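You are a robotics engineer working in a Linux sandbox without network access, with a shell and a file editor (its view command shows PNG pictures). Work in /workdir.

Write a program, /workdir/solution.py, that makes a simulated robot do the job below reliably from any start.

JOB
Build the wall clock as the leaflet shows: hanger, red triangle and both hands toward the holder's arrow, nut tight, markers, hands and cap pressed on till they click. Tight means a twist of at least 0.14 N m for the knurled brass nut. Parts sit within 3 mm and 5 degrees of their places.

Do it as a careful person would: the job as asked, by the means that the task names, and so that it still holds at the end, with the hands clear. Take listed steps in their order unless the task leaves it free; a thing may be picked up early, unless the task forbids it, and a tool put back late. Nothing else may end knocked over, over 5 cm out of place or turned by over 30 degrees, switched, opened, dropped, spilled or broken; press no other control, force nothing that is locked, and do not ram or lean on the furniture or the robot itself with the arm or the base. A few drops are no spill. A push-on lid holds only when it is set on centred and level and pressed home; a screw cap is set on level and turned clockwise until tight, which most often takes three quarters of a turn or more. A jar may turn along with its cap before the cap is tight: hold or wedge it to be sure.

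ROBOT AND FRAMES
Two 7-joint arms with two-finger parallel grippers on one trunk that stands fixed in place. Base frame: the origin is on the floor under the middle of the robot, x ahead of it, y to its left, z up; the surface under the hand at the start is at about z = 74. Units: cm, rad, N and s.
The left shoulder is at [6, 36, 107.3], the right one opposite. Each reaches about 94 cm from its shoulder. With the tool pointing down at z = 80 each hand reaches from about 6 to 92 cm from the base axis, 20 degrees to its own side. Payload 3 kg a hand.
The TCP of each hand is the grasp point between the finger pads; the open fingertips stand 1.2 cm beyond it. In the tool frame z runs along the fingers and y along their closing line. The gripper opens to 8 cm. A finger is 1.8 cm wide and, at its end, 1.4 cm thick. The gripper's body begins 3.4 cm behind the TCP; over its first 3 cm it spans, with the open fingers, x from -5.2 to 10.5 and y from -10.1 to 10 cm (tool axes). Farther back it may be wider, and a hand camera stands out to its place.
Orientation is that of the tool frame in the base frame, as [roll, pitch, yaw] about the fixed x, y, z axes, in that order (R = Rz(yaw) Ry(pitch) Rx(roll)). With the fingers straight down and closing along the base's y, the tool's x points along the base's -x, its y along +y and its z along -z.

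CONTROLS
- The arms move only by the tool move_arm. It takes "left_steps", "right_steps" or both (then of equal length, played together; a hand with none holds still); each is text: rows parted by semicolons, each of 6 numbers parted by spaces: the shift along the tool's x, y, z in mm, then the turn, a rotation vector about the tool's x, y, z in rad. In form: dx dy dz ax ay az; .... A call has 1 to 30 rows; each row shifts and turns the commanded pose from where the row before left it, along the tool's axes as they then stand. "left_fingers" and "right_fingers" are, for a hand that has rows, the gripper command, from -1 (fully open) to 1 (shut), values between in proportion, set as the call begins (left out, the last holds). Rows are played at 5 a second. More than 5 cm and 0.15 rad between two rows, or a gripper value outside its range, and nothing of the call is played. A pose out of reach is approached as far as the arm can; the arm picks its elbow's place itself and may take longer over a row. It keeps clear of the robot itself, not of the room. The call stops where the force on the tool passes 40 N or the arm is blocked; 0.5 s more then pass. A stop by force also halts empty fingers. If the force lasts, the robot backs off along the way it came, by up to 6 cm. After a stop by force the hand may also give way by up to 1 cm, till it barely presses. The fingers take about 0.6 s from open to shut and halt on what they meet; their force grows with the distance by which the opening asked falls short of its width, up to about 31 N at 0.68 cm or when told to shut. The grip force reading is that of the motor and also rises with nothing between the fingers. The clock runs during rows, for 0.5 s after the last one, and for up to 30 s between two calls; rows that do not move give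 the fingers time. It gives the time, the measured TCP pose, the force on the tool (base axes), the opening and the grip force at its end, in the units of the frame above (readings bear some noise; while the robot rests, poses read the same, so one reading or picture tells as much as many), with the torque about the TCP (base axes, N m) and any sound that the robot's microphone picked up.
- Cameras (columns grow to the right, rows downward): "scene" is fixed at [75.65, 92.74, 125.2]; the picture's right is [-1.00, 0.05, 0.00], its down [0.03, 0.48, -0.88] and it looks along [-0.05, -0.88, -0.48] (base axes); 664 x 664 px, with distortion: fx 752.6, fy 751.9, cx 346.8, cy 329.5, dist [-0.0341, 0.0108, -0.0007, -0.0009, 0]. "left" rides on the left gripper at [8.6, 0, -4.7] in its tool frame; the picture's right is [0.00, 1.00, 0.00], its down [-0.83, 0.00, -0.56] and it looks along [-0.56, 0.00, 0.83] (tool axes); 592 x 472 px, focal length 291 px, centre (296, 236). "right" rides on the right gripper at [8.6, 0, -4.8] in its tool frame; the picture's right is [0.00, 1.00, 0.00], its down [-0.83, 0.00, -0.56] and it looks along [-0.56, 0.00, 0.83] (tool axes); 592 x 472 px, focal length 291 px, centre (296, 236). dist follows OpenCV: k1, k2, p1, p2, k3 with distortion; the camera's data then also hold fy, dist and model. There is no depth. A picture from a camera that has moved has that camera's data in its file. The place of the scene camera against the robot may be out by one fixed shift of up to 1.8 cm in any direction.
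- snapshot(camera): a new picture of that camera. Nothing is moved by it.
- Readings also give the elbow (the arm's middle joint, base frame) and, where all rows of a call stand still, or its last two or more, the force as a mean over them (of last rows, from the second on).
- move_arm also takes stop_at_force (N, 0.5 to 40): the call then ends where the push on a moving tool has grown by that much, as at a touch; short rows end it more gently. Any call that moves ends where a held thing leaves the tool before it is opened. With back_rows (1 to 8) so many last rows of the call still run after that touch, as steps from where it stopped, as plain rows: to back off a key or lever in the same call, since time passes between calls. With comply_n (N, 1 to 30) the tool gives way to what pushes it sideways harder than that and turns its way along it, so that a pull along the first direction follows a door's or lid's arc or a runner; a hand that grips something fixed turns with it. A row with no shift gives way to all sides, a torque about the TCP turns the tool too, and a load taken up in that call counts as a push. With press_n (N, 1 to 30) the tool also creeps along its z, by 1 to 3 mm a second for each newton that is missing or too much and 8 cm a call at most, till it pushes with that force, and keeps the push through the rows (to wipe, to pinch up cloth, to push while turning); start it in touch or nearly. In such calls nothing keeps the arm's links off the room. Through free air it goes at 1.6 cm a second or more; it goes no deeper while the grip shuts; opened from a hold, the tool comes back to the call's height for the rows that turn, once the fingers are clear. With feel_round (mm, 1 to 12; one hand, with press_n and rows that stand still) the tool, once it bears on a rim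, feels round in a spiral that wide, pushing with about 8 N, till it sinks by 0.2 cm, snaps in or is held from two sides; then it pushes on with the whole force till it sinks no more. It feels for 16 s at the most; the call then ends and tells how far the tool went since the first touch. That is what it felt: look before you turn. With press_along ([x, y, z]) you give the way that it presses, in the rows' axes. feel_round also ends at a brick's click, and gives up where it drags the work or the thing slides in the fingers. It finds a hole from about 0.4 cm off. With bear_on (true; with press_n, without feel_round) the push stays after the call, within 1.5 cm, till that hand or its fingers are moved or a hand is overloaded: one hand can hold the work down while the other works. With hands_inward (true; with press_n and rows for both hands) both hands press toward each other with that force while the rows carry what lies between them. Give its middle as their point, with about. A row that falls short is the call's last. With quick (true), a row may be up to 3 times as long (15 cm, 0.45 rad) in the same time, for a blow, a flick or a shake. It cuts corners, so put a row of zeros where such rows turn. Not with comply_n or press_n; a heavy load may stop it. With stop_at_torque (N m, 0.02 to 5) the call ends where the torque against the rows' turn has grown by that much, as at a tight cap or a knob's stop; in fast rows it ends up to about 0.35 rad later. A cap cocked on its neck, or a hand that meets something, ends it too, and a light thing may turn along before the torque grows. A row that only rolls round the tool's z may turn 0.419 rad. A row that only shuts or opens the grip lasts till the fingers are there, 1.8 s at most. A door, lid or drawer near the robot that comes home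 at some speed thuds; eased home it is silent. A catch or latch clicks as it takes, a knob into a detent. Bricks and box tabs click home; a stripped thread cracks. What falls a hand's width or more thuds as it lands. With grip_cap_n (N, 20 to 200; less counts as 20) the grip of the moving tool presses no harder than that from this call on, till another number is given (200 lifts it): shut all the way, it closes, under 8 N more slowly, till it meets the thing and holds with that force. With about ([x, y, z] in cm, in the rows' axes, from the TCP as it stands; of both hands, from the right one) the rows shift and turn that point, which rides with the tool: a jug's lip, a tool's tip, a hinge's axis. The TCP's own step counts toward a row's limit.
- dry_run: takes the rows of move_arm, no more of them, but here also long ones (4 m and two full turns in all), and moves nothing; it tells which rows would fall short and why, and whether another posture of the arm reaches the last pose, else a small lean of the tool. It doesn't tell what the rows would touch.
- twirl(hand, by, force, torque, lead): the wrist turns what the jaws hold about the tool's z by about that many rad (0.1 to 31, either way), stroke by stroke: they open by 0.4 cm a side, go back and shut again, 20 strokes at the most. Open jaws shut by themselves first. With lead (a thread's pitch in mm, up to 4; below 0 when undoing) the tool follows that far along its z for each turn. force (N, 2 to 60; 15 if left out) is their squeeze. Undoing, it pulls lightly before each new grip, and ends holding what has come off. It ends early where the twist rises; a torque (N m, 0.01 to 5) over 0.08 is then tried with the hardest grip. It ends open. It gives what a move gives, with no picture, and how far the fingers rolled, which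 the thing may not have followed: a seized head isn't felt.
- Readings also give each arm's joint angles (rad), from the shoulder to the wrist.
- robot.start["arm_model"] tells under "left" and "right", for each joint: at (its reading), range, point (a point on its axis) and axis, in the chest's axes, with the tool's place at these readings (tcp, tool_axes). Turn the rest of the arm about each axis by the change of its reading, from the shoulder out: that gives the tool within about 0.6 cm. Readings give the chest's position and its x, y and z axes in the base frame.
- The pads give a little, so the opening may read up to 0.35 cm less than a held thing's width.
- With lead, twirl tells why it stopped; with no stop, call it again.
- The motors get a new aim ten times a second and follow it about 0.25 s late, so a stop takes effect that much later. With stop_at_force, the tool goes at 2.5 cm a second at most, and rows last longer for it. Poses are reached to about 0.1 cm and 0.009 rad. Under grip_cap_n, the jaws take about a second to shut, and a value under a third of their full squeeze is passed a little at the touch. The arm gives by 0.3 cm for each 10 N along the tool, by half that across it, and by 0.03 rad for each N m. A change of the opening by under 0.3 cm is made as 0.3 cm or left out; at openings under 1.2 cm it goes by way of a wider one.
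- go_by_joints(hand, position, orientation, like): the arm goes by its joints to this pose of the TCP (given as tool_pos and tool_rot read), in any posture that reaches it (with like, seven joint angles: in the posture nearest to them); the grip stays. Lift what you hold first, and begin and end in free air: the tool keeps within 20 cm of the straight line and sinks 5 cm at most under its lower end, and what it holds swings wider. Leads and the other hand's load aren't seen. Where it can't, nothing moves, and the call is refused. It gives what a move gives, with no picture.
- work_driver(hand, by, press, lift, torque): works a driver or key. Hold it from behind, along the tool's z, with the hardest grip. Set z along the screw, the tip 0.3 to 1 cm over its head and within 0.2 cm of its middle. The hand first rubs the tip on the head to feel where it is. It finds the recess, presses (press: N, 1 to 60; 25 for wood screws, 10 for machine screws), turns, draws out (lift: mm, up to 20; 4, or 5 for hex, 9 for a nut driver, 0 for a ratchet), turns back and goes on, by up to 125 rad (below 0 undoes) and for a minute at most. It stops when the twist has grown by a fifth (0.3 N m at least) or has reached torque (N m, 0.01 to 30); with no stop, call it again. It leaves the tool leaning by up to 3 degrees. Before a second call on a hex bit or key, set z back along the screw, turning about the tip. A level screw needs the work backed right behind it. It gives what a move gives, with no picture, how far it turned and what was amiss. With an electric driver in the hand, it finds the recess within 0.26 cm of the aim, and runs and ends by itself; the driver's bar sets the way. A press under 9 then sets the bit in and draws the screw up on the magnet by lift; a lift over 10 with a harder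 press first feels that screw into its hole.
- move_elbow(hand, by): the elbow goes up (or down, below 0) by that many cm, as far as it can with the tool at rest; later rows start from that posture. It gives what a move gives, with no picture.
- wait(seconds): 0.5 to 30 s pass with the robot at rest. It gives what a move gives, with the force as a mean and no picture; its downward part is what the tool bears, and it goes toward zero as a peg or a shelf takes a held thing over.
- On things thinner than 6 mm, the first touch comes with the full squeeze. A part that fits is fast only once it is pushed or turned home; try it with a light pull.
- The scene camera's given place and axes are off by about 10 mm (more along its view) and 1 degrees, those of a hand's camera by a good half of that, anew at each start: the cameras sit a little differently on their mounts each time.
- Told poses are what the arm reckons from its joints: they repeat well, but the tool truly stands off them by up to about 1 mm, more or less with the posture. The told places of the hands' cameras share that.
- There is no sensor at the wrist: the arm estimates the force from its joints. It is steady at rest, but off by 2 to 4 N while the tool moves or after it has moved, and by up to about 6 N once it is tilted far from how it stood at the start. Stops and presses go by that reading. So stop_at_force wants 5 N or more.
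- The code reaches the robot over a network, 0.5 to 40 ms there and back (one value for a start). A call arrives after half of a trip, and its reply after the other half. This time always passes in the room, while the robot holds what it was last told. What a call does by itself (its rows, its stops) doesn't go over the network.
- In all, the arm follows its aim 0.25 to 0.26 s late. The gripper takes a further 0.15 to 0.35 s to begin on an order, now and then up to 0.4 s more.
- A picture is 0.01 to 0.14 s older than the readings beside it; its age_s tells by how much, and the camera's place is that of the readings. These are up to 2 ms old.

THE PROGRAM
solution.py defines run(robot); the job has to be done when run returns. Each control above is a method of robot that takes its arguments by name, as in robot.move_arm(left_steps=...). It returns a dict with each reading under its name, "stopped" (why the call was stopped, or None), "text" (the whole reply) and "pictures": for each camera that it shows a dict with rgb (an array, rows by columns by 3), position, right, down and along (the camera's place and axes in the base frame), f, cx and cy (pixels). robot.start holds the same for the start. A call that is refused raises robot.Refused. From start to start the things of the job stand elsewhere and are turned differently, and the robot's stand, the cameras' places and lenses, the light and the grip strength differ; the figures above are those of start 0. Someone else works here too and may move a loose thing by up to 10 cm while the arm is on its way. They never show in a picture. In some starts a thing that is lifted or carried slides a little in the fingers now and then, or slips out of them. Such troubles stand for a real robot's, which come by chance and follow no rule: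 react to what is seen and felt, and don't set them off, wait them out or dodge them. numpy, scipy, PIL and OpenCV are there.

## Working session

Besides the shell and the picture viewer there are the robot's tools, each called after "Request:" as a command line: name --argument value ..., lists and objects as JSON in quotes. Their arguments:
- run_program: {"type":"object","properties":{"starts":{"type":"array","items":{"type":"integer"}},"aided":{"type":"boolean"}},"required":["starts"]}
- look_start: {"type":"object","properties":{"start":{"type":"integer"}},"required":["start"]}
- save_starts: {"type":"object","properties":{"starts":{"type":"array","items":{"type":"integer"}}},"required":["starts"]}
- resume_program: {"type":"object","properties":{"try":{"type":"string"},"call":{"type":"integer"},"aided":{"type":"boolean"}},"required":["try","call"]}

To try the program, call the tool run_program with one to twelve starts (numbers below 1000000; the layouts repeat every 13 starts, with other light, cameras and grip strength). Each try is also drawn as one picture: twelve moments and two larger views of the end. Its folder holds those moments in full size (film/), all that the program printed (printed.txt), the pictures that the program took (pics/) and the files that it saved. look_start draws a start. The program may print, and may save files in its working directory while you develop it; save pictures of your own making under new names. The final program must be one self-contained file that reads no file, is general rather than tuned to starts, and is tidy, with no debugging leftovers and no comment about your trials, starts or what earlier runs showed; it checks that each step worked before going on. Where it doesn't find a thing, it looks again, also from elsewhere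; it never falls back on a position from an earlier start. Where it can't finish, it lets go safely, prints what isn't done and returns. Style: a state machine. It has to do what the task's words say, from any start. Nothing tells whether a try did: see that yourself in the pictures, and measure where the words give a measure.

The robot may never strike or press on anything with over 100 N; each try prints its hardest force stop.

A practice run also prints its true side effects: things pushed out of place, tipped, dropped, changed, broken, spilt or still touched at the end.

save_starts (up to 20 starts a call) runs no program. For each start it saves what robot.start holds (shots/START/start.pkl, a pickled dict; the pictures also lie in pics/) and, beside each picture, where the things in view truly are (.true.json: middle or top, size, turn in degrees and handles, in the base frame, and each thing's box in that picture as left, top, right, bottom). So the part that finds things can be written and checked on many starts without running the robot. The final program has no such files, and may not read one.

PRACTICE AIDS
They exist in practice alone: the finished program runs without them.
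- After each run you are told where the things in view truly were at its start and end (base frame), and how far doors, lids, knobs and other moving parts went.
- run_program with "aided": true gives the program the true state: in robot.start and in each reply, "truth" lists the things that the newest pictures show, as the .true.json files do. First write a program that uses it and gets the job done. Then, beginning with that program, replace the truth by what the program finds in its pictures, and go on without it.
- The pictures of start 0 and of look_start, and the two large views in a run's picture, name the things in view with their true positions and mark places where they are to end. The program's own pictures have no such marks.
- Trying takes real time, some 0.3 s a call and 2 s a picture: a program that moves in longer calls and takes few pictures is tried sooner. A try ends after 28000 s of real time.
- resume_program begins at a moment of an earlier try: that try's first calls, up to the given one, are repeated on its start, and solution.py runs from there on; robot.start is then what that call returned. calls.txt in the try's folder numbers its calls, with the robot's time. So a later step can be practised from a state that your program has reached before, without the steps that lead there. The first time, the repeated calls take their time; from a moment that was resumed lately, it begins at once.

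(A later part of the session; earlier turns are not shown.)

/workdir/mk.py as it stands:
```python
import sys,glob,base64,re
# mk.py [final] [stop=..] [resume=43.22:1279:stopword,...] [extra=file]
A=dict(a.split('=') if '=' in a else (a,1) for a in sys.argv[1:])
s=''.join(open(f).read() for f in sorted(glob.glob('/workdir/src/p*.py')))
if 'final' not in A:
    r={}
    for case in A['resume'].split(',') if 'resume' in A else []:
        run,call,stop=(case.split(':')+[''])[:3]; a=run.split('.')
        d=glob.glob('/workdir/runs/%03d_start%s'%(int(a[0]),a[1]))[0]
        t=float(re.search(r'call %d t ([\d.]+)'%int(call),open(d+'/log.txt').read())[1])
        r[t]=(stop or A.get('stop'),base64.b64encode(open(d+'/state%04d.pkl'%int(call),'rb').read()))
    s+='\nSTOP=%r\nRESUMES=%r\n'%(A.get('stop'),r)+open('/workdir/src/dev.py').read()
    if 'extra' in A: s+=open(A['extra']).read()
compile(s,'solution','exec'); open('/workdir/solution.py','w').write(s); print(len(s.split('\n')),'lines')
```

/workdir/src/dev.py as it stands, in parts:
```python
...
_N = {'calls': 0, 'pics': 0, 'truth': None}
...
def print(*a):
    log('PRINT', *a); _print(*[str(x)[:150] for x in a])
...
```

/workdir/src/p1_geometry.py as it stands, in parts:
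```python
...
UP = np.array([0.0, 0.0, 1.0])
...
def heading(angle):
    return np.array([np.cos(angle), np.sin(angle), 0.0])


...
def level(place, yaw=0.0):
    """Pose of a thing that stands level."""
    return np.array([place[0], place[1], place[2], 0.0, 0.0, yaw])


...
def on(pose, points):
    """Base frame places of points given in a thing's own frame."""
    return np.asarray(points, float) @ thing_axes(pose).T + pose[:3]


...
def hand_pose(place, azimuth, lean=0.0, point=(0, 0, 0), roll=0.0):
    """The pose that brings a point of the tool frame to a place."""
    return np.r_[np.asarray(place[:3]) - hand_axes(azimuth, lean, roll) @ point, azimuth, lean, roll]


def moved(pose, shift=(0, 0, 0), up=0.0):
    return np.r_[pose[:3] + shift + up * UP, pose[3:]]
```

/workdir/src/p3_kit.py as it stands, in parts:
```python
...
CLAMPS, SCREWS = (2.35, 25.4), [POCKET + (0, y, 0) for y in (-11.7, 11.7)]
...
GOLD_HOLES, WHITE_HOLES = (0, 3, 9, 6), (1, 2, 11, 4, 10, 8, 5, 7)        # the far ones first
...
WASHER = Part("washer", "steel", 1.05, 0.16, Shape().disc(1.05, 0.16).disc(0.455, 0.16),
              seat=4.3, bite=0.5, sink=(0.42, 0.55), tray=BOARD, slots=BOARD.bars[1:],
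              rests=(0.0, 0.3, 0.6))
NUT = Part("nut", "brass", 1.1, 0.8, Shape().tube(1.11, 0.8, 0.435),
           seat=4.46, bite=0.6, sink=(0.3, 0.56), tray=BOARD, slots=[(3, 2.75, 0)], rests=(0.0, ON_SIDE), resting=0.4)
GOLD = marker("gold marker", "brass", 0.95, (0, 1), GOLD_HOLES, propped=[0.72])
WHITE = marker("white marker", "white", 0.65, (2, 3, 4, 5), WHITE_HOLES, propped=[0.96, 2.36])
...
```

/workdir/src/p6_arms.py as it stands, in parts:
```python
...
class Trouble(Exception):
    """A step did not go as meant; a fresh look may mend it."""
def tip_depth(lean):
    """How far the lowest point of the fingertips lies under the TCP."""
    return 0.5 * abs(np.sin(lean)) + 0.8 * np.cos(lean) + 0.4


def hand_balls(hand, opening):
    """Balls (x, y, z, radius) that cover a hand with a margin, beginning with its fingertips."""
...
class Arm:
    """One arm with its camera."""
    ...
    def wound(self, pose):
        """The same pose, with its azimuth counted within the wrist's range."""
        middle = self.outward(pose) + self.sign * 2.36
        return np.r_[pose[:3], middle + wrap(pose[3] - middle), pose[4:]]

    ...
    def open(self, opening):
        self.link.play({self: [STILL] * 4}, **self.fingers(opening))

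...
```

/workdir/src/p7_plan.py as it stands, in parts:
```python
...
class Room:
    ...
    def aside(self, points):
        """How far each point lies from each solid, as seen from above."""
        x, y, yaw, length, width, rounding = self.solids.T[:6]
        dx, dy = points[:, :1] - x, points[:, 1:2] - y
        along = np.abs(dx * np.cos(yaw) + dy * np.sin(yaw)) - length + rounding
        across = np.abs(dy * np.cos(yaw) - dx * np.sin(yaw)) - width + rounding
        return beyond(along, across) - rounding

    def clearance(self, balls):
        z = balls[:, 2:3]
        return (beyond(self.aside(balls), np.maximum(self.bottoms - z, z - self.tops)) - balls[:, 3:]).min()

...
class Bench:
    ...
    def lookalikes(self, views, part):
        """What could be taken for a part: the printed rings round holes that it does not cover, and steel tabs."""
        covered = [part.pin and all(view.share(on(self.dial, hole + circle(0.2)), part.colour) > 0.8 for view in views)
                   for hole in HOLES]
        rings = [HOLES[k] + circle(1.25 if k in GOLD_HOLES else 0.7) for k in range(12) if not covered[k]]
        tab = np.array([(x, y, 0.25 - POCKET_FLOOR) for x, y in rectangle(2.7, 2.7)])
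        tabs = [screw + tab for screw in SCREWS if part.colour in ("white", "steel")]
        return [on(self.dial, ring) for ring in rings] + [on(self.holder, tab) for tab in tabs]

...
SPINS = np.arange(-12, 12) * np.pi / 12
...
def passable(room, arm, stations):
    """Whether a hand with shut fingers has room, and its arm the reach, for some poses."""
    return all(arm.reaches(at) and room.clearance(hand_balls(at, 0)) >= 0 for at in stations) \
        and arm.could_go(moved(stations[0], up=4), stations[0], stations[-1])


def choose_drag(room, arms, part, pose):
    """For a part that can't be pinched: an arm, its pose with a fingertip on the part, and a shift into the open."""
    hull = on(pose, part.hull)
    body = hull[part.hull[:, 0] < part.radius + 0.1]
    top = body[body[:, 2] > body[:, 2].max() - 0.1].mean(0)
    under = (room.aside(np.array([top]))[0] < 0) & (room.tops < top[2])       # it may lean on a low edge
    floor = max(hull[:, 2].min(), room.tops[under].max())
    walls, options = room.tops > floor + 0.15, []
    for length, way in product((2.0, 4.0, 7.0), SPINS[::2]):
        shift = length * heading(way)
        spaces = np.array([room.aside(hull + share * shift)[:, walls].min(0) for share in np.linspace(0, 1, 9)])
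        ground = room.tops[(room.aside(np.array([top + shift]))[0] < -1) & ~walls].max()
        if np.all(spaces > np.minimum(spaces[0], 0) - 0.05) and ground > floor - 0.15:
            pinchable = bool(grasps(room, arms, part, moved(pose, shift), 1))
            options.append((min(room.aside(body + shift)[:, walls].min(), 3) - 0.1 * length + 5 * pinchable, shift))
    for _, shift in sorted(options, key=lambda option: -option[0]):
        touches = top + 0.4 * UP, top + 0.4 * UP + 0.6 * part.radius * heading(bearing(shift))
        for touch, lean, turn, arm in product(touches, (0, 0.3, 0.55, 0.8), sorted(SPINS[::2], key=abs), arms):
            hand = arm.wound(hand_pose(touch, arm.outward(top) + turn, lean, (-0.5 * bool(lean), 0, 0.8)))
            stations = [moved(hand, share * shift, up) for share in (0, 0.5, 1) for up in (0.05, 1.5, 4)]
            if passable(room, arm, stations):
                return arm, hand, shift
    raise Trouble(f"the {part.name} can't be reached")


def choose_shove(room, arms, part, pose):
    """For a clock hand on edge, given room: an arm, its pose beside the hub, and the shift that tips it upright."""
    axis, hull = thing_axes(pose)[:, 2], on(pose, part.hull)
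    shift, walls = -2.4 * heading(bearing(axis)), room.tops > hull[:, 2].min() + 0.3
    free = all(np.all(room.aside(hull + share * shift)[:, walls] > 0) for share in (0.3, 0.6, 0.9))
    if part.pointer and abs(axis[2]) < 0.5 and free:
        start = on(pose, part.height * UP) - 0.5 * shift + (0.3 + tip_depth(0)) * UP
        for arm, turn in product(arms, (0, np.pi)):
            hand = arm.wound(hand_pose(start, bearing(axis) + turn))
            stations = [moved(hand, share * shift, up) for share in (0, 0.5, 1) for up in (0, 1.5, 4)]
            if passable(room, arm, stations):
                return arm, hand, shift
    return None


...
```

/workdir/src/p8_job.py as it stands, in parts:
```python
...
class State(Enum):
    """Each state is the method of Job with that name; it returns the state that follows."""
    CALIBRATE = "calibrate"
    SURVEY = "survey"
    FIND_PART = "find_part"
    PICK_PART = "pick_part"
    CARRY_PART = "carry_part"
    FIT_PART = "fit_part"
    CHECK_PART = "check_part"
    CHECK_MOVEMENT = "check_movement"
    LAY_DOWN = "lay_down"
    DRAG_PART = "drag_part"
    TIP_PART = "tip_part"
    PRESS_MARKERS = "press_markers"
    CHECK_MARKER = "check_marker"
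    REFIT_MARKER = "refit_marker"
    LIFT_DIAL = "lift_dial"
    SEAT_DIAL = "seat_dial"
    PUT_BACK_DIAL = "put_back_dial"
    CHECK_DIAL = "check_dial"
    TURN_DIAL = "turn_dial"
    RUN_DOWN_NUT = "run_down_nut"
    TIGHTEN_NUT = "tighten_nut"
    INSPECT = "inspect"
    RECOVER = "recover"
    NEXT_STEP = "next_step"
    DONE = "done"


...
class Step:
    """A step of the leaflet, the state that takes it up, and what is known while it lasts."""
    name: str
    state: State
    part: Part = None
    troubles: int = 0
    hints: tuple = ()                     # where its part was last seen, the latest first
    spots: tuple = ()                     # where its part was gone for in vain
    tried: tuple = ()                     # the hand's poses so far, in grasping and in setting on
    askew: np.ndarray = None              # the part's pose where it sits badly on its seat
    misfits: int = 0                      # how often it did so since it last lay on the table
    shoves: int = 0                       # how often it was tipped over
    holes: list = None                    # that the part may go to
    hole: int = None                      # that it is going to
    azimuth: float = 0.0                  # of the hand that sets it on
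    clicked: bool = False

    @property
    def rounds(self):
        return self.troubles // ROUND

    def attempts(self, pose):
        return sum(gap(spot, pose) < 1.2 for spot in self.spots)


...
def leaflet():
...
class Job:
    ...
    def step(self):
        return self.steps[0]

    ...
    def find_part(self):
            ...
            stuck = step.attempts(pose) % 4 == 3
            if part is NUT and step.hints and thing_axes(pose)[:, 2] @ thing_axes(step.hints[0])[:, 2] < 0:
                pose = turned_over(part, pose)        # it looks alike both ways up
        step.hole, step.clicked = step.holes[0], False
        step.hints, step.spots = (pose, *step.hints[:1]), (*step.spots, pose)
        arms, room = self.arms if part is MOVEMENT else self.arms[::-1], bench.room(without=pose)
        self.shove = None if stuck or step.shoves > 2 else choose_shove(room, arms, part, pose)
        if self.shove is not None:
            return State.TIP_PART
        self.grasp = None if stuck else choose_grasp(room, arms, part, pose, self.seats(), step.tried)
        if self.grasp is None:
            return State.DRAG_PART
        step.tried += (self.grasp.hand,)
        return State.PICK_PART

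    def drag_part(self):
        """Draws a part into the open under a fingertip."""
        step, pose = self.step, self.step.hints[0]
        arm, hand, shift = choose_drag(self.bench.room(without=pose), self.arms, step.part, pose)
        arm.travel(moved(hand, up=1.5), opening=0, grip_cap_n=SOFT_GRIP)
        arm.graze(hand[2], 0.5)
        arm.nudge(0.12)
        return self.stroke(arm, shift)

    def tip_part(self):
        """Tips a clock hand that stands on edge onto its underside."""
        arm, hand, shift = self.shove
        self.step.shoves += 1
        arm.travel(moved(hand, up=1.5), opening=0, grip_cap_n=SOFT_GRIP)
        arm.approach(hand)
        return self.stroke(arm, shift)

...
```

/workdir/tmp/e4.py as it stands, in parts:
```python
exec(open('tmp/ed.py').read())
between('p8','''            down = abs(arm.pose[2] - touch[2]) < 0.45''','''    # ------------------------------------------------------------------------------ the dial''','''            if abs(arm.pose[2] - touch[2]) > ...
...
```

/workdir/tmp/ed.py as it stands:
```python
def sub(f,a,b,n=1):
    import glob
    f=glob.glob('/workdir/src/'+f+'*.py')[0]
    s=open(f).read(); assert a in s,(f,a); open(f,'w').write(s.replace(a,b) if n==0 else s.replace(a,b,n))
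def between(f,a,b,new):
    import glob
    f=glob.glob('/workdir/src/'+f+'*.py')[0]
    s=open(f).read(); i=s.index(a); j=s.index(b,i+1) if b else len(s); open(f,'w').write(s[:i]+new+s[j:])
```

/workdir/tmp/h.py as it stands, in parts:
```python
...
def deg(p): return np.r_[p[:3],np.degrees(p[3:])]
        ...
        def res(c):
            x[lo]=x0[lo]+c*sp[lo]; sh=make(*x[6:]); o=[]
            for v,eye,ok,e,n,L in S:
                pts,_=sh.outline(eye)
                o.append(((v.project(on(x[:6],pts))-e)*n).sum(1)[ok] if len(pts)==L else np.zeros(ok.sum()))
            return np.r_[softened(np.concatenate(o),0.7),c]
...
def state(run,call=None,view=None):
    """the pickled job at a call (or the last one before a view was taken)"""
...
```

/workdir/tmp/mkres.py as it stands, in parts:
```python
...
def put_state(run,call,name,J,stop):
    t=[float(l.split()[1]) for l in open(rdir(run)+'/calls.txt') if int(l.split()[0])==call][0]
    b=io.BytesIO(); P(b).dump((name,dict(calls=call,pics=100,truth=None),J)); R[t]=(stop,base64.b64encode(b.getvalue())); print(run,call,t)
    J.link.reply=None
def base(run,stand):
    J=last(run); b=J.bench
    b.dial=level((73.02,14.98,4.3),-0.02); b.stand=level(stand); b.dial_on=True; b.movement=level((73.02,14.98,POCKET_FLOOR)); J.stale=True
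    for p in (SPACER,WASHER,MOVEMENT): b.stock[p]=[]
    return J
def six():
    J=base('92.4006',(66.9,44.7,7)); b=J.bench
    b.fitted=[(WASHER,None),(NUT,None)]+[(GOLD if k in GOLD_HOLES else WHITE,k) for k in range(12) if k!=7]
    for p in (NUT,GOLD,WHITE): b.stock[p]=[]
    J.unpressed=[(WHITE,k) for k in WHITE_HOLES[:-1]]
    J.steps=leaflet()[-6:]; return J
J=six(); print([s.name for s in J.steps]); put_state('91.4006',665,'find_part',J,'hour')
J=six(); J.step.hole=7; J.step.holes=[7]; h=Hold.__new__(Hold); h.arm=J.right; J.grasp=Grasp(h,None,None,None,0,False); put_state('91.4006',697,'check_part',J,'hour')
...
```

```bash
cd /workdir && python - <<'E'
exec(open('tmp/ed.py').read())
sub('p7','''for screw in SCREWS if part.colour in ("white", "steel")]''','''for screw in SCREWS if part is WASHER]''')
sub('p7','''the printed rings round holes that it does not cover, and steel tabs."""''','''the rings round holes that it does not cover; for the washer, the tabs."""''')
E
grep -n "def lookalikes" -A9 src/p7*; cat tmp/mkres.py; cat src/dev.py
```

```text
155:    def lookalikes(self, views, part):
156-        """What could be taken for a part: the rings round holes that it does not cover; for the washer, the tabs."""
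157-        covered = [part.pin and all(view.share(on(self.dial, hole + circle(0.2)), part.colour) > 0.8 for view in views)
158-                   for hole in HOLES]
159-        rings = [HOLES[k] + circle(1.25 if k in GOLD_HOLES else 0.7) for k in range(12) if not covered[k]]
160-        tab = np.array([(x, y, 0.25 - POCKET_FLOOR) for x, y in rectangle(2.7, 2.7)])
161-        tabs = [screw + tab for screw in SCREWS if part is WASHER]
162-        return [on(self.dial, ring) for ring in rings] + [on(self.holder, tab) for tab in tabs]
163-
164-    def strays(self, views, part, place, radius, fine=False):
exec(open('tmp/h.py').read())
import io,base64
def last(run):
    f=sorted(glob.glob(rdir(run)+'/state*.pkl'))[-1]; return state(run,call=int(f[-8:-4]))
class P(pickle.Pickler):
    def persistent_id(s, o):
        if isinstance(o, (Part, Tray)): return ('part', o.name)
        if isinstance(o, State): return ('state', o.name)
        if isinstance(o, type) and o.__name__ in ('Job', 'Arm', 'Link', 'Hold', 'Step', 'Bench', 'Cradle', 'Grasp'): return ('cls', o.__name__)
R={}
def put_state(run,call,name,J,stop):
    t=[float(l.split()[1]) for l in open(rdir(run)+'/calls.txt') if int(l.split()[0])==call][0]
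    b=io.BytesIO(); P(b).dump((name,dict(calls=call,pics=100,truth=None),J)); R[t]=(stop,base64.b64encode(b.getvalue())); print(run,call,t)
    J.link.reply=None
def base(run,stand):
    J=last(run); b=J.bench
    b.dial=level((73.02,14.98,4.3),-0.02); b.stand=level(stand); b.dial_on=True; b.movement=level((73.02,14.98,POCKET_FLOOR)); J.stale=True
    for p in (SPACER,WASHER,MOVEMENT): b.stock[p]=[]
    return J
def six():
    J=base('92.4006',(66.9,44.7,7)); b=J.bench
    b.fitted=[(WASHER,None),(NUT,None)]+[(GOLD if k in GOLD_HOLES else WHITE,k) for k in range(12) if k!=7]
    for p in (NUT,GOLD,WHITE): b.stock[p]=[]
    J.unpressed=[(WHITE,k) for k in WHITE_HOLES[:-1]]
    J.steps=leaflet()[-6:]; return J
J=six(); print([s.name for s in J.steps]); put_state('91.4006',665,'find_part',J,'hour')
J=six(); J.step.hole=7; J.step.holes=[7]; h=Hold.__new__(Hold); h.arm=J.right; J.grasp=Grasp(h,None,None,None,0,False); put_state('91.4006',697,'check_part',J,'hour')
J=six(); J.steps.pop(0); J.bench.fitted.append((WHITE,7)); J.unpressed.insert(0,(WHITE,7)); put_state('91.4006',699,'press_markers',J,'hour')
J=base('92.4004',(63.3,42.1,7)); J.bench.fitted=[(WASHER,None)]; J.steps=leaflet()[6:]; J.step.hints=(level((82,-14,3)),); print(J.step.name); put_state('91.4004',210,'find_part',J,'tighten')
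open('tmp/res.py','w').write('RESUMES=%r\n'%R+'''
_run0=run
def run(robot):
    global _I
    _ji=Job.run
    def jr(self,state=State.CALIBRATE):
        self.link.reply=robot.start; return _ji(self,state)
    Job.run=jr
    _run0(robot)
''')


# ============================================================ development harness
import pickle, base64, traceback, sys
np.set_printoptions(precision=2, suppress=True, linewidth=200)
_LOG = open('log.txt', 'w')
_N = {'calls': 0, 'pics': 0, 'truth': None}
_print = print
_SEEN = {}
VERBOSE = False
def HOOK(job, name): return None
def log(*a):
    _LOG.write(' '.join(str(x) for x in a) + '\n'); _LOG.flush()
def print(*a):
    log('PRINT', *a); _print(*[str(x)[:150] for x in a])
def _deg(p): return np.r_[p[:3], np.degrees(p[3:])]
class _Robot:
    def __init__(s, r): s.r = r; s.start = r.start; s.Refused = r.Refused; s.last = r.start
    def move_arm(s, **k):
        r = s.r.move_arm(**k); _N['calls'] += 1; s.last = r
        o = {a: (np.round(b, 2) if not isinstance(b, str) else b) for a, b in k.items() if not a.endswith('steps') and a != 'press_along'}
        for h in ('left', 'right'):
            if h + '_steps' in k:
                log('   #%d' % _N['calls'], h[0], k[h + '_steps'].count(';') + 1, np.array(r[h + '_tool_pos']) - 74 * UP, 'F', np.array(r[h + '_wrist_force']), 'tz', r[h + '_wrist_torque'][2], 'op', r[h + '_opening'], r[h + '_grasp_force'],
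                    *['%s=%s' % (a.replace('_fingers', ''), b) for a, b in o.items()], *(['STOP ' + r['stopped'][:130]] if r['stopped'] else []), *(['HEARD ' + str(r['heard'])] if r.get('heard') else []),
                    *[str(v) for a, v in r.items() if 'first touch' in a], *(['Q', np.round(r[h + '_joint angles'], 1)] if abs(r[h + '_joint angles'][2]) > 1 or 'short' in r['text'] else []), *['SHORT ' + l[:110] for l in r['text'].split('\n') if 'short' in l][:1])
        return r
    def snapshot(s, **k):
        r = s.r.snapshot(**k); _N['calls'] += 1; _N['truth'] = r.get('truth'); return r
    def __getattr__(s, n):
        def f(**k):
            _N['calls'] += 1
            try: r = getattr(s.r, n)(**k)
            except s.Refused as e: log('   REFUSED', n, str(e)[:200]); raise
            log('   #%d' % _N['calls'], n, r['text'][:170] if n == 'dry_run' else (r['stopped'], k['hand'], np.round(r[k['hand'] + '_joint angles'], 1))); return r
        return f
_follow = Link.follow
def follow(self, paths, *a, **k):
    r = _follow(self, paths, *a, **k)
    if len(paths) == 1 and k.get('step', 9) < 0.9:
        for arm, ps in paths.items(): log('      err', _deg(arm.pose - ps[-1]))
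    return r
Link.follow = follow
_look = Arm.look
def look(self):
    v = _look(self); _N['pics'] += 1; v.n = _N['pics']
    d = dict(v.__dict__); d['rgb'] = np.round(v.rgb * v.white).astype(np.uint8); d['truth'] = _N['truth']; d.pop('free')
    ok, d['rgb'] = cv2.imencode('.png', d['rgb'][..., ::-1])
    pickle.dump(d, open('v%03d.pkl' % v.n, 'wb'))
    log('   LOOK v%03d' % v.n, self.side, _deg(v.hand))
    for t in _N['truth'] or []:
        L = _SEEN.setdefault(t['name'], [])
        if not any(np.linalg.norm(np.subtract(c, t['centre'])) < 0.6 for c in L):
            if v.n > 23 or L and 'marker' not in t['name']: log('   MOVED', t['name'], t['centre'], t['yaw'], t['tilt'])
            L.append(t['centre'])
    return v
Arm.look = look
_fit = fit
_FITS = []
def fit(views, shape, pose, spread, *a, **k):
    p, s = _fit(views, shape, pose, spread, *a, **k)
    who = sys._getframe(1).f_code.co_name
    _FITS.append(([v.n for v in views], who, shape.__dict__, p))
    t = ''
    if _N['truth']:
        T = min(_N['truth'], key=lambda t: gap(t['centre'], p))
        if gap(T['centre'], p) < 1.5: t = 'T %s %s %s %s' % (T['name'].split()[-1], T['centre'], T['yaw'], T['tilt'])
    if who != 'measure':
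        log('   FIT', who, [v.n for v in views], _deg(p), 'd', _deg(p - pose), '%.2f' % s, t)
    return p, s
def _T(p):
    if not _N['truth']: return ''
    T = min(_N['truth'], key=lambda t: gap(t['centre'], p))
    return 'T %s %s %s %s' % (T['name'].split()[-1], T['centre'], T['yaw'], T['tilt']) if gap(T['centre'], p) < 2.5 else ''
_measure = measure
def measure(views, part, pose):
    p, s = _measure(views, part, pose); log('   MEAS', [v.n for v in views], _deg(p), 'd', _deg(p - pose), '%.2f' % s, _T(p)); return p, s
_scan = scan
def scan(views, part, poses, radius):
    p, s = _scan(views, part, poses, radius); who = sys._getframe(1).f_code.co_name
    if who != 'find_stock' and (radius < 3 or s > 0.15): log('   SCAN', who, [v.n for v in views], _deg(p), '%.2f' % s, _T(p))
    return p, s
_choose = choose_grasp
def choose_grasp(room, arms, part, pose, seats, tried):
    import time; t = time.process_time()
    g = _choose(room, arms, part, pose, seats, tried)
    if g is None: log('   GRASP none'); return g
    log('   GRASP', g.hold.arm.side, _deg(g.hand), 'lean after %.2f' % g.hold.lean, 'w', g.hold.width, g.opening, g.way, 'cpu %.1f' % (time.process_time() - t)); return g
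_cal = calibrate
def calibrate(*a):
    m, h, s = _cal(*a); log('   CAL', _deg(m), _deg(h), '%.2f' % s); return m, h, s
def _wrap(name):
    f = getattr(Job, name)
    def g(self):
        log('STATE', name, self.step.name, 'call', _N['calls'], 't', self.link.reply['t'])
        r, rep = self.link.robot, self.link.reply
        self.link.robot = None; self.link.reply = {k: v for k, v in rep.items() if k not in ('pictures', 'truth', 'arm_model')}
        import io
        class P(pickle.Pickler):
            def persistent_id(s, o):
                if isinstance(o, (Part, Tray)): return ('part', o.name)
                if isinstance(o, State): return ('state', o.name)
                if isinstance(o, type) and o.__name__ in ('Job', 'Arm', 'Link', 'Hold', 'Step', 'Bench', 'Cradle', 'Grasp'): return ('cls', o.__name__)
        b = io.BytesIO()
        try:
            P(b).dump((name, dict(_N, truth=None), self)); open('state%04d.pkl' % _N['calls'], 'wb').write(b.getvalue())
        except Exception as e: log('nopickle', e)
        self.link.robot, self.link.reply = r, rep
        if _N['calls'] > 2400: log('PRINT LIMIT'); return State.DONE
        if STOP and STOP in name + ' ' + self.step.name: return State.DONE
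        try: return HOOK(self, name) or f(self)
        except (ValueError, cv2.error): log('PRINT Error', traceback.format_exc()); raise
    setattr(Job, name, g)
for _s in State:
    if _s.value not in ('done', 'next_step'): _wrap(_s.value)
def run(robot):
    import io
    r = _Robot(robot)
    try:
        if RESUMES and robot.start['t'] > 1:
            global STOP
            STOP, RESUME = RESUMES[min(RESUMES, key=lambda t: abs(t - robot.start['t']))]
            class U(pickle.Unpickler):
                def persistent_load(s, i):
                    if i[0] == 'part': return [p for p in globals().values() if isinstance(p, (Part, Tray)) and p.name == i[1]][0]
                    return State[i[1]] if i[0] == 'state' else globals()[i[1]]
            name, n, job = U(io.BytesIO(base64.b64decode(RESUME))).load()
            _N.update(n); fresh = Job(r)
            for k, v in fresh.__dict__.items(): job.__dict__.setdefault(k, v)
            job.link.robot = r; job.run(State(name))
        else: Job(r).run()
    except Exception:
        log(traceback.format_exc()); _print(traceback.format_exc()[-600:])
    pickle.dump(_FITS, open('fits.pkl', 'wb'))
```

```bash
cd /workdir && python - <<'E'
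s=open('tmp/mkres.py').read()
i=s.index("def six():"); j=s.index("open('tmp/res.py'")
s=s[:i]+'''J=base('99.6009',(61,40,7)); b=J.bench
b.fitted=[(WASHER,None),(NUT,None)]+[(GOLD,k) for k in GOLD_HOLES]+[(WHITE,k) for k in WHITE_HOLES[:4]]
for p in (NUT,GOLD): b.stock[p]=[]
J.unpressed=[(WHITE,k) for k in WHITE_HOLES[:4]]
J.steps=leaflet()[-9:]; print([s.name for s in J.steps]); J.step.troubles=1; J.step.hints=(level((71.5,5,6)),level((66.8,-14.6,1.1)))
put_state('98.6009',570,'find_part',J,'hour')
'''+s[j:]
open('tmp/mkres2.py','w').write(s)
E
python tmp/mkres2.py && python mk.py extra=tmp/res.py
```

```text
['white marker', 'white marker', 'white marker', 'white marker', 'pressing the white markers', 'hour hand', 'minute hand', 'cap', 'last inspection']
98.6009 570 932.9
2545 lines
```

Request:
resume_program --try "098_start6009" --call 570 --aided true

```text
start 6009: the program ran to its end; ended at 5074 s after 1844 calls; force stops 0; side effects: none; picture: runs/100_start6009/film.png
truly, at the start (base frame, cm): clock movement middle [81.7, 41.7, 77.4], turned -7.0 degrees; red rubber spacer middle [84.6, -0.6, 75.8], turned -93.0 degrees; blue resin dial middle [61.0, 40.0, 80.5], turned -135.0 degrees; steel washer middle [84.2, -6.6, 75.7], turned -93.0 degrees; knurled brass nut middle [83.9, -12.6, 75.2], turned -93.0 degrees; large gold marker middle [65.1, -1.4, 75.6], turned -102.0 degrees; large gold marker middle [64.2, -5.5, 75.6], turned -102.0 degrees; large gold marker middle [69.4, -2.3, 75.6], turned -102.0 degrees; large gold marker middle [68.5, -6.4, 75.6], turned -102.0 degrees; small white marker middle [63.4, -9.6, 75.6], turned -102.0 degrees; small white marker middle [62.5, -13.7, 75.6], turned -102.0 degrees;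 small white marker middle [61.6, -17.8, 75.6], turned -102.0 degrees; small white marker middle [60.8, -21.9, 75.6], turned -102.0 degrees; small white marker middle [67.7, -10.5, 75.6], turned -102.0 degrees; small white marker middle [66.8, -14.6, 75.6], turned -102.0 degrees; small white marker middle [65.9, -18.7, 75.6], turned -102.0 degrees
truly, at the end (base frame, cm): clock movement middle [74.2, 15.1, 78.3], turned -90.0 degrees; blue resin dial middle [73.0, 15.1, 77.8], turned -91.0 degrees; knurled brass nut middle [73.0, 15.1, 78.9], turned -105.0 degrees; large gold marker middle [80.8, 14.9, 78.5], turned -119.0 degrees; large gold marker middle [72.8, 7.3, 78.5], turned -102.0 degrees; large gold marker middle [73.1, 22.9, 78.5], turned -115.0 degrees; large gold marker middle [65.2, 15.3, 78.5], turned -78.0 degrees; small white marker middle [79.8, 18.8, 78.6], turned -73.0 degrees; small white marker middle [79.6, 11.1, 78.6], turned -79.0 degrees; small white marker middle [73.2, 3.9, 75.1], turned -113.0 degrees; small white marker middle [60.8, -21.9, 75.6], turned -102.0 degrees; small white marker middle [77.0, 21.7, 78.6], turned -70.0 degrees; small white marker middle [69.2, 21.9, 78.6], turned -76.0 degrees; small white marker middle [65.9, -18.7, 75.6], turned -102.0 degrees; small white marker middle [65.1, -22.9, 75.6], turned -102.0 degrees; short hour hand middle [79.0, -1.2, 75.2], turned 177.0 degrees
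white marker: the white marker can't be reached
white marker: the white marker can't be reached
white marker: the white marker can't be reached
white marker: the white marker can't be reached
white marker: the white marker can't be reached
white marker: the white marker is no longer where it was
white marker: the white marker is nowhere in sight
white marker: the white marker can't be reached
white marker: the white marker can't be reached
white marker: the white marker can't be reached
white marker: the right arm was stopped: stopped in row 10 (right hand): the force on the tool changed by as much as was asked; the commanded pose now
white marker: the white marker can't be reached
white marker: the white marker can't be reached
not done: white marker, white marker, white marker, white marker, pressing the white markers, hour hand, minute hand, cap, last inspection
```

```bash
cd /workdir && cp final_096.py solution.py && grep -n "STATE\|PRINT\|GRASP\|STOP" runs/100_start6009/log.txt | cut -c1-170 | head -70; grep -n "MEAS" runs/100_start6009/log.txt | awk '$0 ~ /T marker \[73.2/' | awk '{ if ($0 ~ / 0\.[6-9][0-9] T/) print }' | cut -c1-200 | head -20; grep -n "def hand_balls" -B22 -A22 src/p6* src/p7* | head -80
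```

```text
1:STATE find_part white marker call 570 t 932.9
38:   GRASP none
39:STATE drag_part white marker call 580 t 959.5
40:PRINT white marker: the white marker can't be reached
41:STATE recover white marker call 580 t 959.5
43:STATE find_part white marker call 581 t 965.7
109:   GRASP none
110:STATE drag_part white marker call 620 t 1061.8
111:PRINT white marker: the white marker can't be reached
112:STATE recover white marker call 620 t 1061.8
114:STATE find_part white marker call 621 t 1067.1
312:   GRASP none
313:STATE drag_part white marker call 752 t 1378.9
314:PRINT white marker: the white marker can't be reached
315:STATE recover white marker call 752 t 1378.9
316:STATE find_part white marker call 752 t 1378.9
514:STATE drag_part white marker call 883 t 1694.7
515:PRINT white marker: the white marker can't be reached
516:STATE recover white marker call 883 t 1694.7
517:STATE find_part white marker call 883 t 1694.7
591:   GRASP none
592:STATE drag_part white marker call 930 t 1805.5
593:PRINT white marker: the white marker can't be reached
594:STATE recover white marker call 930 t 1805.5
595:STATE find_part white marker call 930 t 1805.5
793:   GRASP none
794:STATE drag_part white marker call 1069 t 2128.3
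797:   #1072 l 19 [73.78  3.66  3.72] F [-0.3 -0.8  0.7] tz 0.06 op 0.0 22.7 stop_at_force=5 STOP stopped in row 19 (left hand): the force on the tool changed by as much 
804:STATE find_part white marker call 1076 t 2156.7
1018:   GRASP right [ 73.18   3.77   2.21 -36.97 -27.79  15.8 ] lean after 1.89 w 1.3 1.9 [ 0.78 -1.95  3.4 ] cpu 2.9
1019:STATE pick_part white marker call 1225 t 2493.2
1027:PRINT white marker: the white marker is no longer where it was
1028:STATE recover white marker call 1229 t 2500.7
1030:STATE find_part white marker call 1230 t 2502.7
1237:PRINT white marker: the white marker is nowhere in sight
1238:STATE recover white marker call 1372 t 2819.3
1239:STATE find_part white marker call 1372 t 2819.3
1465:STATE drag_part white marker call 1541 t 3188.6
1466:PRINT white marker: the white marker can't be reached
1467:STATE recover white marker call 1541 t 3188.6
1469:STATE find_part white marker call 1542 t 3190.9
1681:   GRASP none
1682:STATE drag_part white marker call 1705 t 3549.3
1683:PRINT white marker: the white marker can't be reached
1684:STATE recover white marker call 1705 t 3549.3
1686:STATE find_part white marker call 1706 t 3554.4
1898:   GRASP none
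1899:STATE drag_part white marker call 1873 t 3913.6
1900:PRINT white marker: the white marker can't be reached
1901:STATE recover white marker call 1873 t 3913.6
1903:STATE find_part white marker call 1874 t 3917.5
2119:   GRASP right [  73.03    3.89    2.14 -218.69   31.99  -13.99] lean after 1.47 w 1.3 1.9 [ 1.   -2.04  3.29] cpu 1.3
2120:STATE pick_part white marker call 2037 t 4237.2
2127:   #2042 r 11 [73.38  3.11  3.32] F [-0.5  0.4 -1.2] tz -0.14 op 1.85 0.0 stop_at_force=12 STOP stopped in row 10 (right hand): the force on the tool changed by as m
2129:PRINT white marker: the right arm was stopped: stopped in row 10 (right hand): the force on the tool changed by as much as was asked; the commanded pose now lies on 
2130:STATE recover white marker call 2042 t 4246.9
2132:STATE find_part white marker call 2043 t 4248.9
2323:STATE drag_part white marker call 2167 t 4513.9
2324:PRINT white marker: the white marker can't be reached
2325:STATE recover white marker call 2167 t 4513.9
2326:STATE find_part white marker call 2167 t 4513.9
2520:   GRASP none
2521:STATE drag_part white marker call 2294 t 4793.1
2522:PRINT white marker: the white marker can't be reached
2523:STATE recover white marker call 2294 t 4793.1
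2524:STATE find_part white marker call 2294 t 4793.1
2710:   GRASP none
2711:STATE drag_part white marker call 2413 t 5067.1
2712:PRINT LIMIT
2714:PRINT not done: white marker, white marker, white marker, white marker, pressing the white markers, hour hand, minute hand, cap, last inspection
32:   MEAS [103, 104] [ 73.37   3.86   1.1  -29.64 -42.65 165.  ] d [ -0.08  -0.06  -0.33 -15.4   10.48   0.  ] 0.82 T marker [73.2, 3.9, 75.1] -113.0 51
101:   MEAS [121, 122] [  73.33    3.87    1.75  -67.61 -117.1   150.  ] d [ 0.01 -0.03 -0.18  0.    0.    0.  ] 0.62 T marker [73.2, 3.9, 75.1] -113.0 51
103:   MEAS [121, 122] [ 73.35   3.8    1.   -33.48 -43.64 142.5 ] d [0.01 0.03 0.27 0.   0.   0.  ] 0.76 T marker [73.2, 3.9, 75.1] -113.0 51
107:   MEAS [121, 122] [ 73.4    3.87   1.15 -27.5  -47.63 150.  ] d [ 0.03 -0.   -0.28  0.    0.    0.  ] 0.72 T marker [73.2, 3.9, 75.1] -113.0 51
198:   MEAS [147, 148] [ 73.41   3.88   1.17 -27.5  -47.63 150.  ] d [-0.02 -0.03 -0.26  0.    0.    0.  ] 0.74 T marker [73.2, 3.9, 75.1] -113.0 51
216:   MEAS [152, 153] [ 73.34   3.86   1.06 -30.01 -42.15 150.  ] d [-0.04 -0.07 -0.37 -2.51  5.48  0.  ] 0.79 T marker [73.2, 3.9, 75.1] -113.0 51
404:   MEAS [208, 209] [ 73.38   3.86   1.13 -27.5  -47.63 150.  ] d [ 0.02 -0.05 -0.3   0.    0.    0.  ] 0.73 T marker [73.2, 3.9, 75.1] -113.0 51
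428:   MEAS [215, 216] [ 73.35   3.85   1.07 -29.24 -42.68 142.5 ] d [-0.    0.05  0.34  4.24  0.96  0.  ] 0.80 T marker [73.2, 3.9, 75.1] -113.0 51
430:   MEAS [215, 216] [ 73.35   3.85   1.07 -29.26 -42.74 150.  ] d [-0.03 -0.06 -0.36 -1.75  4.9   0.  ] 0.80 T marker [73.2, 3.9, 75.1] -113.0 51
531:   MEAS [245, 246] [ 73.41   3.88   1.2  -27.5  -47.63 150.  ] d [ 0.03 -0.03 -0.23  0.    0.    0.  ] 0.73 T marker [73.2, 3.9, 75.1] -113.0 51
557:   MEAS [252, 253] [ 73.37   3.86   1.07 -29.6  -42.64 150.  ] d [-0.04 -0.04 -0.37 -2.1   4.99  0.  ] 0.75 T marker [73.2, 3.9, 75.1] -113.0 51
653:   MEAS [281, 282] [  73.43    3.93    1.86  -35.   -130.61  165.  ] d [-0.01 -0.02 -0.06  0.    0.    0.  ] 0.63 T marker [73.2, 3.9, 75.1] -113.0 51
839:   MEAS [339, 340] [ 72.89   4.14   1.86  67.61 117.1  -30.  ] d [-0.03  0.01 -0.07  0.    0.    0.  ] 0.60 T marker [73.2, 3.9, 75.1] -113.0 51
1349:   MEAS [505, 506] [ 72.91   4.21   1.88  82.32 107.28 -37.5 ] d [ 0.01 -0.06 -0.04  0.    0.    0.  ] 0.60 T marker [73.2, 3.9, 75.1] -113.0 51
1351:   MEAS [505, 506] [ 73.42   3.82   1.44 -33.48 -43.64 142.5 ] d [-0.02 -0.05  0.01  0.    0.    0.  ] 0.64 T marker [73.2, 3.9, 75.1] -113.0 51
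1485:   MEAS [549, 550] [ 73.37   3.86   1.34 -29.81 -42.79 157.5 ] d [-0.08 -0.03 -0.1  -8.76  8.03  0.  ] 0.65 T marker [73.2, 3.9, 75.1] -113.0 51
1553:   MEAS [575, 576] [ 72.88   4.19   1.93  82.32 107.28 -37.5 ] d [0.02 0.   0.   0.   0.   0.  ] 0.60 T marker [73.2, 3.9, 75.1] -113.0 51
1736:   MEAS [640, 641] [ 73.34   3.79   1.01 -33.48 -43.64 142.5 ] d [0.01 0.05 0.28 0.   0.   0.  ] 0.67 T marker [73.2, 3.9, 75.1] -113.0 51
1738:   MEAS [640, 641] [ 73.37   3.86   1.38 -29.77 -42.85 157.5 ] d [-0.08 -0.04 -0.05 -8.72  7.96  0.  ] 0.62 T marker [73.2, 3.9, 75.1] -113.0 51
1921:   MEAS [705, 706] [ 73.33   3.84   1.05 -31.49 -41.9  142.5 ] d [-0.55  0.42  0.32  1.99  1.74  0.  ] 0.68 T marker [73.2, 3.9, 75.1] -113.0 51
src/p6_arms.py-1-# ----------------------------------------------------------------------------------- the arms
src/p6_arms.py-2-
src/p6_arms.py-3-FULL_GRIP, WRENCH_GRIP, SOFT_GRIP = 200, 32, 20
src/p6_arms.py-4-FULL_STRETCH = 70.7
src/p6_arms.py-5-STILL = np.zeros(6)
src/p6_arms.py-6-FINGERTIPS = slice(20)                    # among the balls that cover a hand
src/p6_arms.py-7-
src/p6_arms.py-8-
src/p6_arms.py-9-class Trouble(Exception):
src/p6_arms.py-10-    """A step did not go as meant; a fresh look may mend it."""
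src/p6_arms.py-11-
src/p6_arms.py-12-
src/p6_arms.py-13-def tip_depth(lean):
src/p6_arms.py-14-    """How far the lowest point of the fingertips lies under the TCP."""
src/p6_arms.py-15-    return 0.5 * abs(np.sin(lean)) + 0.8 * np.cos(lean) + 0.4
src/p6_arms.py-16-
src/p6_arms.py-17-
src/p6_arms.py:18:def hand_balls(hand, opening):
src/p6_arms.py-19-    """Balls (x, y, z, radius) that cover a hand with a margin, beginning with its fingertips."""
src/p6_arms.py-20-    finger = [(x, y, 0.8, 0.44) for x in (-0.5, 0.5) for y in (0.4, 1.0)]
src/p6_arms.py-21-    finger += [(x, y, 1.06, 0.15) for x in (-0.76, 0.76) for y in (0.1, 0.7, 1.3)]
src/p6_arms.py-22-    finger += [(x, 0.7, z, 0.7) for x in (-0.25, 0.25) for z in (0, -1)] + [(0, 1.5, -2.3, 1.25)]
src/p6_arms.py-23-    balls = [(x, side * (y + opening / 2), z, radius) for x, y, z, radius in finger for side in (1, -1)]
src/p6_arms.py-24-    balls += [(x, y, -4.45, 1.4) for x in (-1.6, 1.6) for y in np.arange(-9, 9.1, 1.5)]
src/p6_arms.py-25-    balls += [(-5.0, y, -4.7, 0.8) for y in np.arange(-4.2, 4.3, 1.05)]
src/p6_arms.py-26-    balls += [(x, y, z, 0.9) for x, z in ((9.5, -5.2), (7.8, -6.2), (10.9, -7.2)) for y in (-1.5, 0, 1.5)]
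src/p6_arms.py-27-    balls = np.array(balls)
src/p6_arms.py-28-    balls[:, :3] = balls[:, :3] @ hand_axes(*hand[3:]).T + hand[:3]
src/p6_arms.py-29-    return balls
src/p6_arms.py-30-
src/p6_arms.py-31-
src/p6_arms.py-32-def rows_between(start, end, count):
src/p6_arms.py-33-    """Rows for move_arm that lead a hand evenly from one pose to another."""
src/p6_arms.py-34-    rows, axes = [], hand_axes(*start[3:])
src/p6_arms.py-35-    for pose in np.linspace(start, end, count + 1)[1:]:
src/p6_arms.py-36-        after = hand_axes(*pose[3:])
src/p6_arms.py-37-        rows.append(np.r_[10 * (end - start)[:3] @ axes / count, Rotation.from_matrix(axes.T @ after).as_rotvec()])
src/p6_arms.py-38-        axes = after
src/p6_arms.py-39-    return rows
src/p6_arms.py-40-
```

```bash
cd /workdir && python - <<'E'
exec(open('tmp/ed.py').read())
sub('p7','''                return arm, hand, shift
    raise Trouble(f"the {part.name} can't be reached")
''','''                return arm, hand, shift
    return None


def choose_sweep(room, arms, part, pose):
    """For a part in a nook: an arm, its pose beside the part, and a shift that pushes it out into the open."""
    middle = on(pose, part.height / 2 * UP)
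    walls = room.tops > max(0.3, middle[2] - part.radius - 0.3)
    ways = sorted(SPINS, key=lambda way: -room.aside(np.array([middle + 2.5 * heading(way)]))[0][walls].min())
    for way, rise, lean, turn, arm in product(ways[:14], (0, 0.3), (0, 0.3, 0.55), SPINS[::6], arms):
        start, shift = middle - (part.radius + 1.9) * heading(way), (part.radius + 3) * heading(way)
        hand = arm.wound(hand_pose(start + (rise + tip_depth(lean)) * UP, way + turn, lean))
        if passable(room, arm, [moved(hand, share * shift, up) for share in (0, 0.5, 1) for up in (0, 1.5, 4)]):
            return arm, hand, shift
    raise Trouble(f"the {part.name} can't be reached")
''')
sub('p8','''        """Draws a part into the open under a fingertip."""
        step, pose = self.step, self.step.hints[0]
        arm, hand, shift = choose_drag(self.bench.room(without=pose), self.arms, step.part, pose)
''','''        """Draws a part into the open under a fingertip.  Where that can't be done, it is shoved there."""
        part, pose = self.step.part, self.step.hints[0]
        room = self.bench.room(without=pose)
        drag = choose_drag(room, self.arms, part, pose)
        if drag is None:
            self.shove = choose_sweep(room, self.arms, part, pose)
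            return State.SHOVE_PART
        arm, hand, shift = drag
''')
sub('p8','''    def tip_part(self):
        """Tips a clock hand that stands on edge onto its underside."""''','''    def shove_part(self):
        """Tips a clock hand that stands on edge onto its underside, or pushes a part out of a nook."""''')
sub('p8','TIP_PART = "tip_part"','SHOVE_PART = "shove_part"')
sub('p8','State.TIP_PART','State.SHOVE_PART',0)
sub('p7','def choose_shove','def choose_tipping'); sub('p8','choose_shove','choose_tipping',0)
sub('p8','''how often it was tipped over''','''how often it was shoved''')
E
grep -n "choose_shove\|tip_part\|TIP_PART" src/*.py; grep -n "def could_go" -A14 src/p6*; grep -n "def approach" -A14 src/p6*
cat > tmp/t9.py <<'E'
exec(open('tmp/h.py').read())
Arm.could_go=lambda s,*a: True
for call in (580,620,752,930):
    J=state('100.6009',call=call); pose=J.step.hints[0]; room=J.bench.room(without=pose); t=time.time()
    try:
        arm,hand,shift=choose_sweep(room,J.arms,WHITE,pose); print(deg(pose),arm.side,deg(hand),shift,'%.1f'%(time.time()-t), 'clear %.2f'%room.clearance(hand_balls(hand,0)))
    except Trouble as e: print(deg(pose),e)
E
timeout 120 python tmp/t9.py
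```

```text
150:    def could_go(self, *poses):
151-        """Asks the robot whether the arm can go on through some poses."""
152-        self.alone().unbend(poses[0])
153-        rows, now = [], self.pose
154-        for pose in poses:
155-            way = self.route(now, pose, 15, 0.6)
156-            rows += [rows_between(start, end, 1)[0] for start, end in zip(way, way[1:])]
157-            now = pose
158-        reply = self.link.robot.dry_run(**{f"{self.side}_steps": as_text(rows[:30])})
159-        return f"{self.side} hand would fall short" not in reply
160-
161-    # motions
162-
163-    def fingers(self, opening):
164-        return {} if opening is None else {f"{self.side}_fingers": 1 - min(opening, 8.0) / 4}
188:    def approach(self, goal, step=0.4):
189-        """Moves gently to where nothing should be in the way."""
190-        self.go(goal, step=step, stop_at_force=12)
191-
192-    def sink(self, depth, force=6):
193-        """Moves straight down; returns whether something was in the way."""
194-        return bool(self.link.follow({self: [moved(self.pose, up=-depth)]}, step=0.12, stop_at_force=force))
195-
196-    def graze(self, height, more):
197-        """Sinks to a height, or up to so much more, till it touches.  An early stop may be the reading's noise."""
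198-        touched = self.sink(self.pose[2] - height + more, 5)
199-        return self.sink(self.pose[2] - height + more, 7) if self.pose[2] > height + 0.15 else touched
200-
201-    def nudge(self, down, turn=0.0):
202-        """Shifts the commanded pose down and turns it about the vertical, whatever the hand bears on."""
[ 73.366   3.859   1.433 -29.635 -42.652 165.   ] left [ 70.579   4.744   2.941 255.      0.      0.   ] [ 3.526 -0.945  0.   ] 0.2 clear 0.08
[ 73.352   3.804   0.732 -33.484 -43.638 142.5  ] left [70.477  4.053  2.219 90.     0.     0.   ] [3.65 0.   0.  ] 0.2 clear 0.08
[ 73.41    3.876   1.432 -27.502 -47.635 150.   ] left [ 70.592   4.741   2.919 255.      0.      0.   ] [ 3.526 -0.945  0.   ] 0.2 clear 0.08
[ 73.41    3.875   1.432 -27.502 -47.635 150.   ] left [ 70.592   4.74    2.919 255.      0.      0.   ] [ 3.526 -0.945  0.   ] 0.2 clear 0.08
```

```bash
cd /workdir && cat >> tmp/res.py <<'E'

def HOOK(job, name): return State.DONE if _N['calls'] > 700 or len(job.steps) < 9 else None
E
python mk.py extra=tmp/res.py
```

```text
2565 lines
```

Request:
resume_program --try "098_start6009" --call 570 --aided true

```text
start 6009: the program ran to its end; ended at 1151 s after 93 calls; force stops 0; side effects: none; picture: runs/101_start6009/film.png
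truly, at the start (base frame, cm): clock movement middle [81.7, 41.7, 77.4], turned -7.0 degrees; red rubber spacer middle [84.6, -0.6, 75.8], turned -93.0 degrees; blue resin dial middle [61.0, 40.0, 80.5], turned -135.0 degrees; steel washer middle [84.2, -6.6, 75.7], turned -93.0 degrees; knurled brass nut middle [83.9, -12.6, 75.2], turned -93.0 degrees; large gold marker middle [65.1, -1.4, 75.6], turned -102.0 degrees; large gold marker middle [64.2, -5.5, 75.6], turned -102.0 degrees; large gold marker middle [69.4, -2.3, 75.6], turned -102.0 degrees; large gold marker middle [68.5, -6.4, 75.6], turned -102.0 degrees; small white marker middle [63.4, -9.6, 75.6], turned -102.0 degrees; small white marker middle [62.5, -13.7, 75.6], turned -102.0 degrees; small white marker middle [61.6, -17.8, 75.6], turned -102.0 degrees; small white marker middle [60.8, -21.9, 75.6], turned -102.0 degrees; small white marker middle [67.7, -10.5, 75.6], turned -102.0 degrees; small white marker middle [66.8, -14.6, 75.6], turned -102.0 degrees; small white marker middle [65.9, -18.7, 75.6], turned -102.0 degrees
truly, at the end (base frame, cm): clock movement middle [74.2, 15.0, 78.3], turned -91.0 degrees; blue resin dial middle [73.0, 15.0, 77.8], turned -92.0 degrees; knurled brass nut middle [73.0, 15.0, 78.9], turned -105.0 degrees; large gold marker middle [80.8, 14.7, 78.5], turned -120.0 degrees; large gold marker middle [72.7, 7.2, 78.5], turned -102.0 degrees; large gold marker middle [73.3, 22.8, 78.5], turned -115.0 degrees; large gold marker middle [65.2, 15.3, 78.5], turned -79.0 degrees; small white marker middle [79.9, 18.6, 78.6], turned -73.0 degrees; small white marker middle [79.6, 10.9, 78.6], turned -79.0 degrees; small white marker middle [68.8, 8.4,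 78.6], turned -47.0 degrees; small white marker middle [60.8, -21.9, 75.6], turned -102.0 degrees; small white marker middle [77.2, 21.6, 78.6], turned -71.0 degrees; small white marker middle [69.4, 21.9, 78.6], turned -77.0 degrees; small white marker middle [65.9, -18.7, 75.6], turned -102.0 degrees; small white marker middle [65.1, -22.9, 75.6], turned -102.0 degrees; short hour hand middle [79.0, -1.2, 75.2], turned 177.0 degrees
not done: white marker, white marker, white marker, pressing the white markers, hour hand, minute hand, cap, last inspection
```

```bash
cd /workdir && cp final_096.py solution.py; grep "STATE\|PRINT\|GRASP\|STOP\|MOVED.*white" runs/101_start6009/log.txt | cut -c1-170 | head -60
```

```text
STATE find_part white marker call 570 t 932.9
   MOVED small white marker [79.9, 18.6, 78.6] -74.0 0
   MOVED small white marker [79.5, 10.9, 78.6] -80.0 0
   MOVED small white marker [73.2, 3.9, 75.1] -113.0 51
   MOVED small white marker [60.8, -21.9, 75.6] -102.0 0
   MOVED small white marker [77.2, 21.6, 78.6] -71.0 0
   MOVED small white marker [69.4, 22.0, 78.6] -78.0 0
   MOVED small white marker [65.9, -18.7, 75.6] -102.0 0
   MOVED small white marker [65.1, -22.9, 75.6] -102.0 0
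   GRASP none
STATE drag_part white marker call 580 t 957.7
STATE shove_part white marker call 581 t 957.7
STATE find_part white marker call 586 t 973.3
   MOVED small white marker [71.1, 3.8, 74.9] -65.0 180
   GRASP none
STATE drag_part white marker call 597 t 1005.0
   #601 l 18 [71.34  3.92  3.03] F [1.4 0.4 0.1] tz -0.07 op 0.0 30.4 stop_at_force=5 STOP stopped in row 16 (left hand): the force on the tool changed by as much as was 
STATE find_part white marker call 605 t 1028.6
   MOVED small white marker [70.7, 3.2, 74.9] -54.0 135
   GRASP right [70.86  3.27  1.82 40.97  4.09 10.53] lean after 2.45 w 1.3 1.9 [0. 0. 2.] cpu 1.6
STATE pick_part white marker call 619 t 1071.6
STATE carry_part white marker call 627 t 1086.0
STATE lay_down white marker call 627 t 1086.0
   #630 r 14 [ 69.08 -38.55   1.52] F [-0.9  0.5 -0.2] tz 0.1 op 1.18 38.8 stop_at_force=6 STOP stopped in row 14 (right hand): the force on the tool changed by as much a
STATE find_part white marker call 632 t 1098.6
   MOVED small white marker [69.0, -39.3, 74.7] 173.0 90
   GRASP right [ 68.91 -40.06   1.46 -97.5  -29.84   0.  ] lean after 1.05 w 1.3 2.6 [0. 0. 2.] cpu 1.3
STATE pick_part white marker call 639 t 1110.7
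STATE carry_part white marker call 647 t 1124.2
   MOVED small white marker [68.7, 8.2, 81.0] -47.0 1
   MOVED small white marker [68.9, 8.5, 79.6] -47.0 0
STATE fit_part white marker call 654 t 1135.5
STATE check_part white marker call 658 t 1142.0
   MOVED small white marker [68.8, 8.4, 78.6] -47.0 0
STATE find_part white marker call 659 t 1142.0
PRINT not done: white marker, white marker, white marker, pressing the white markers, hour hand, minute hand, cap, last inspection
```

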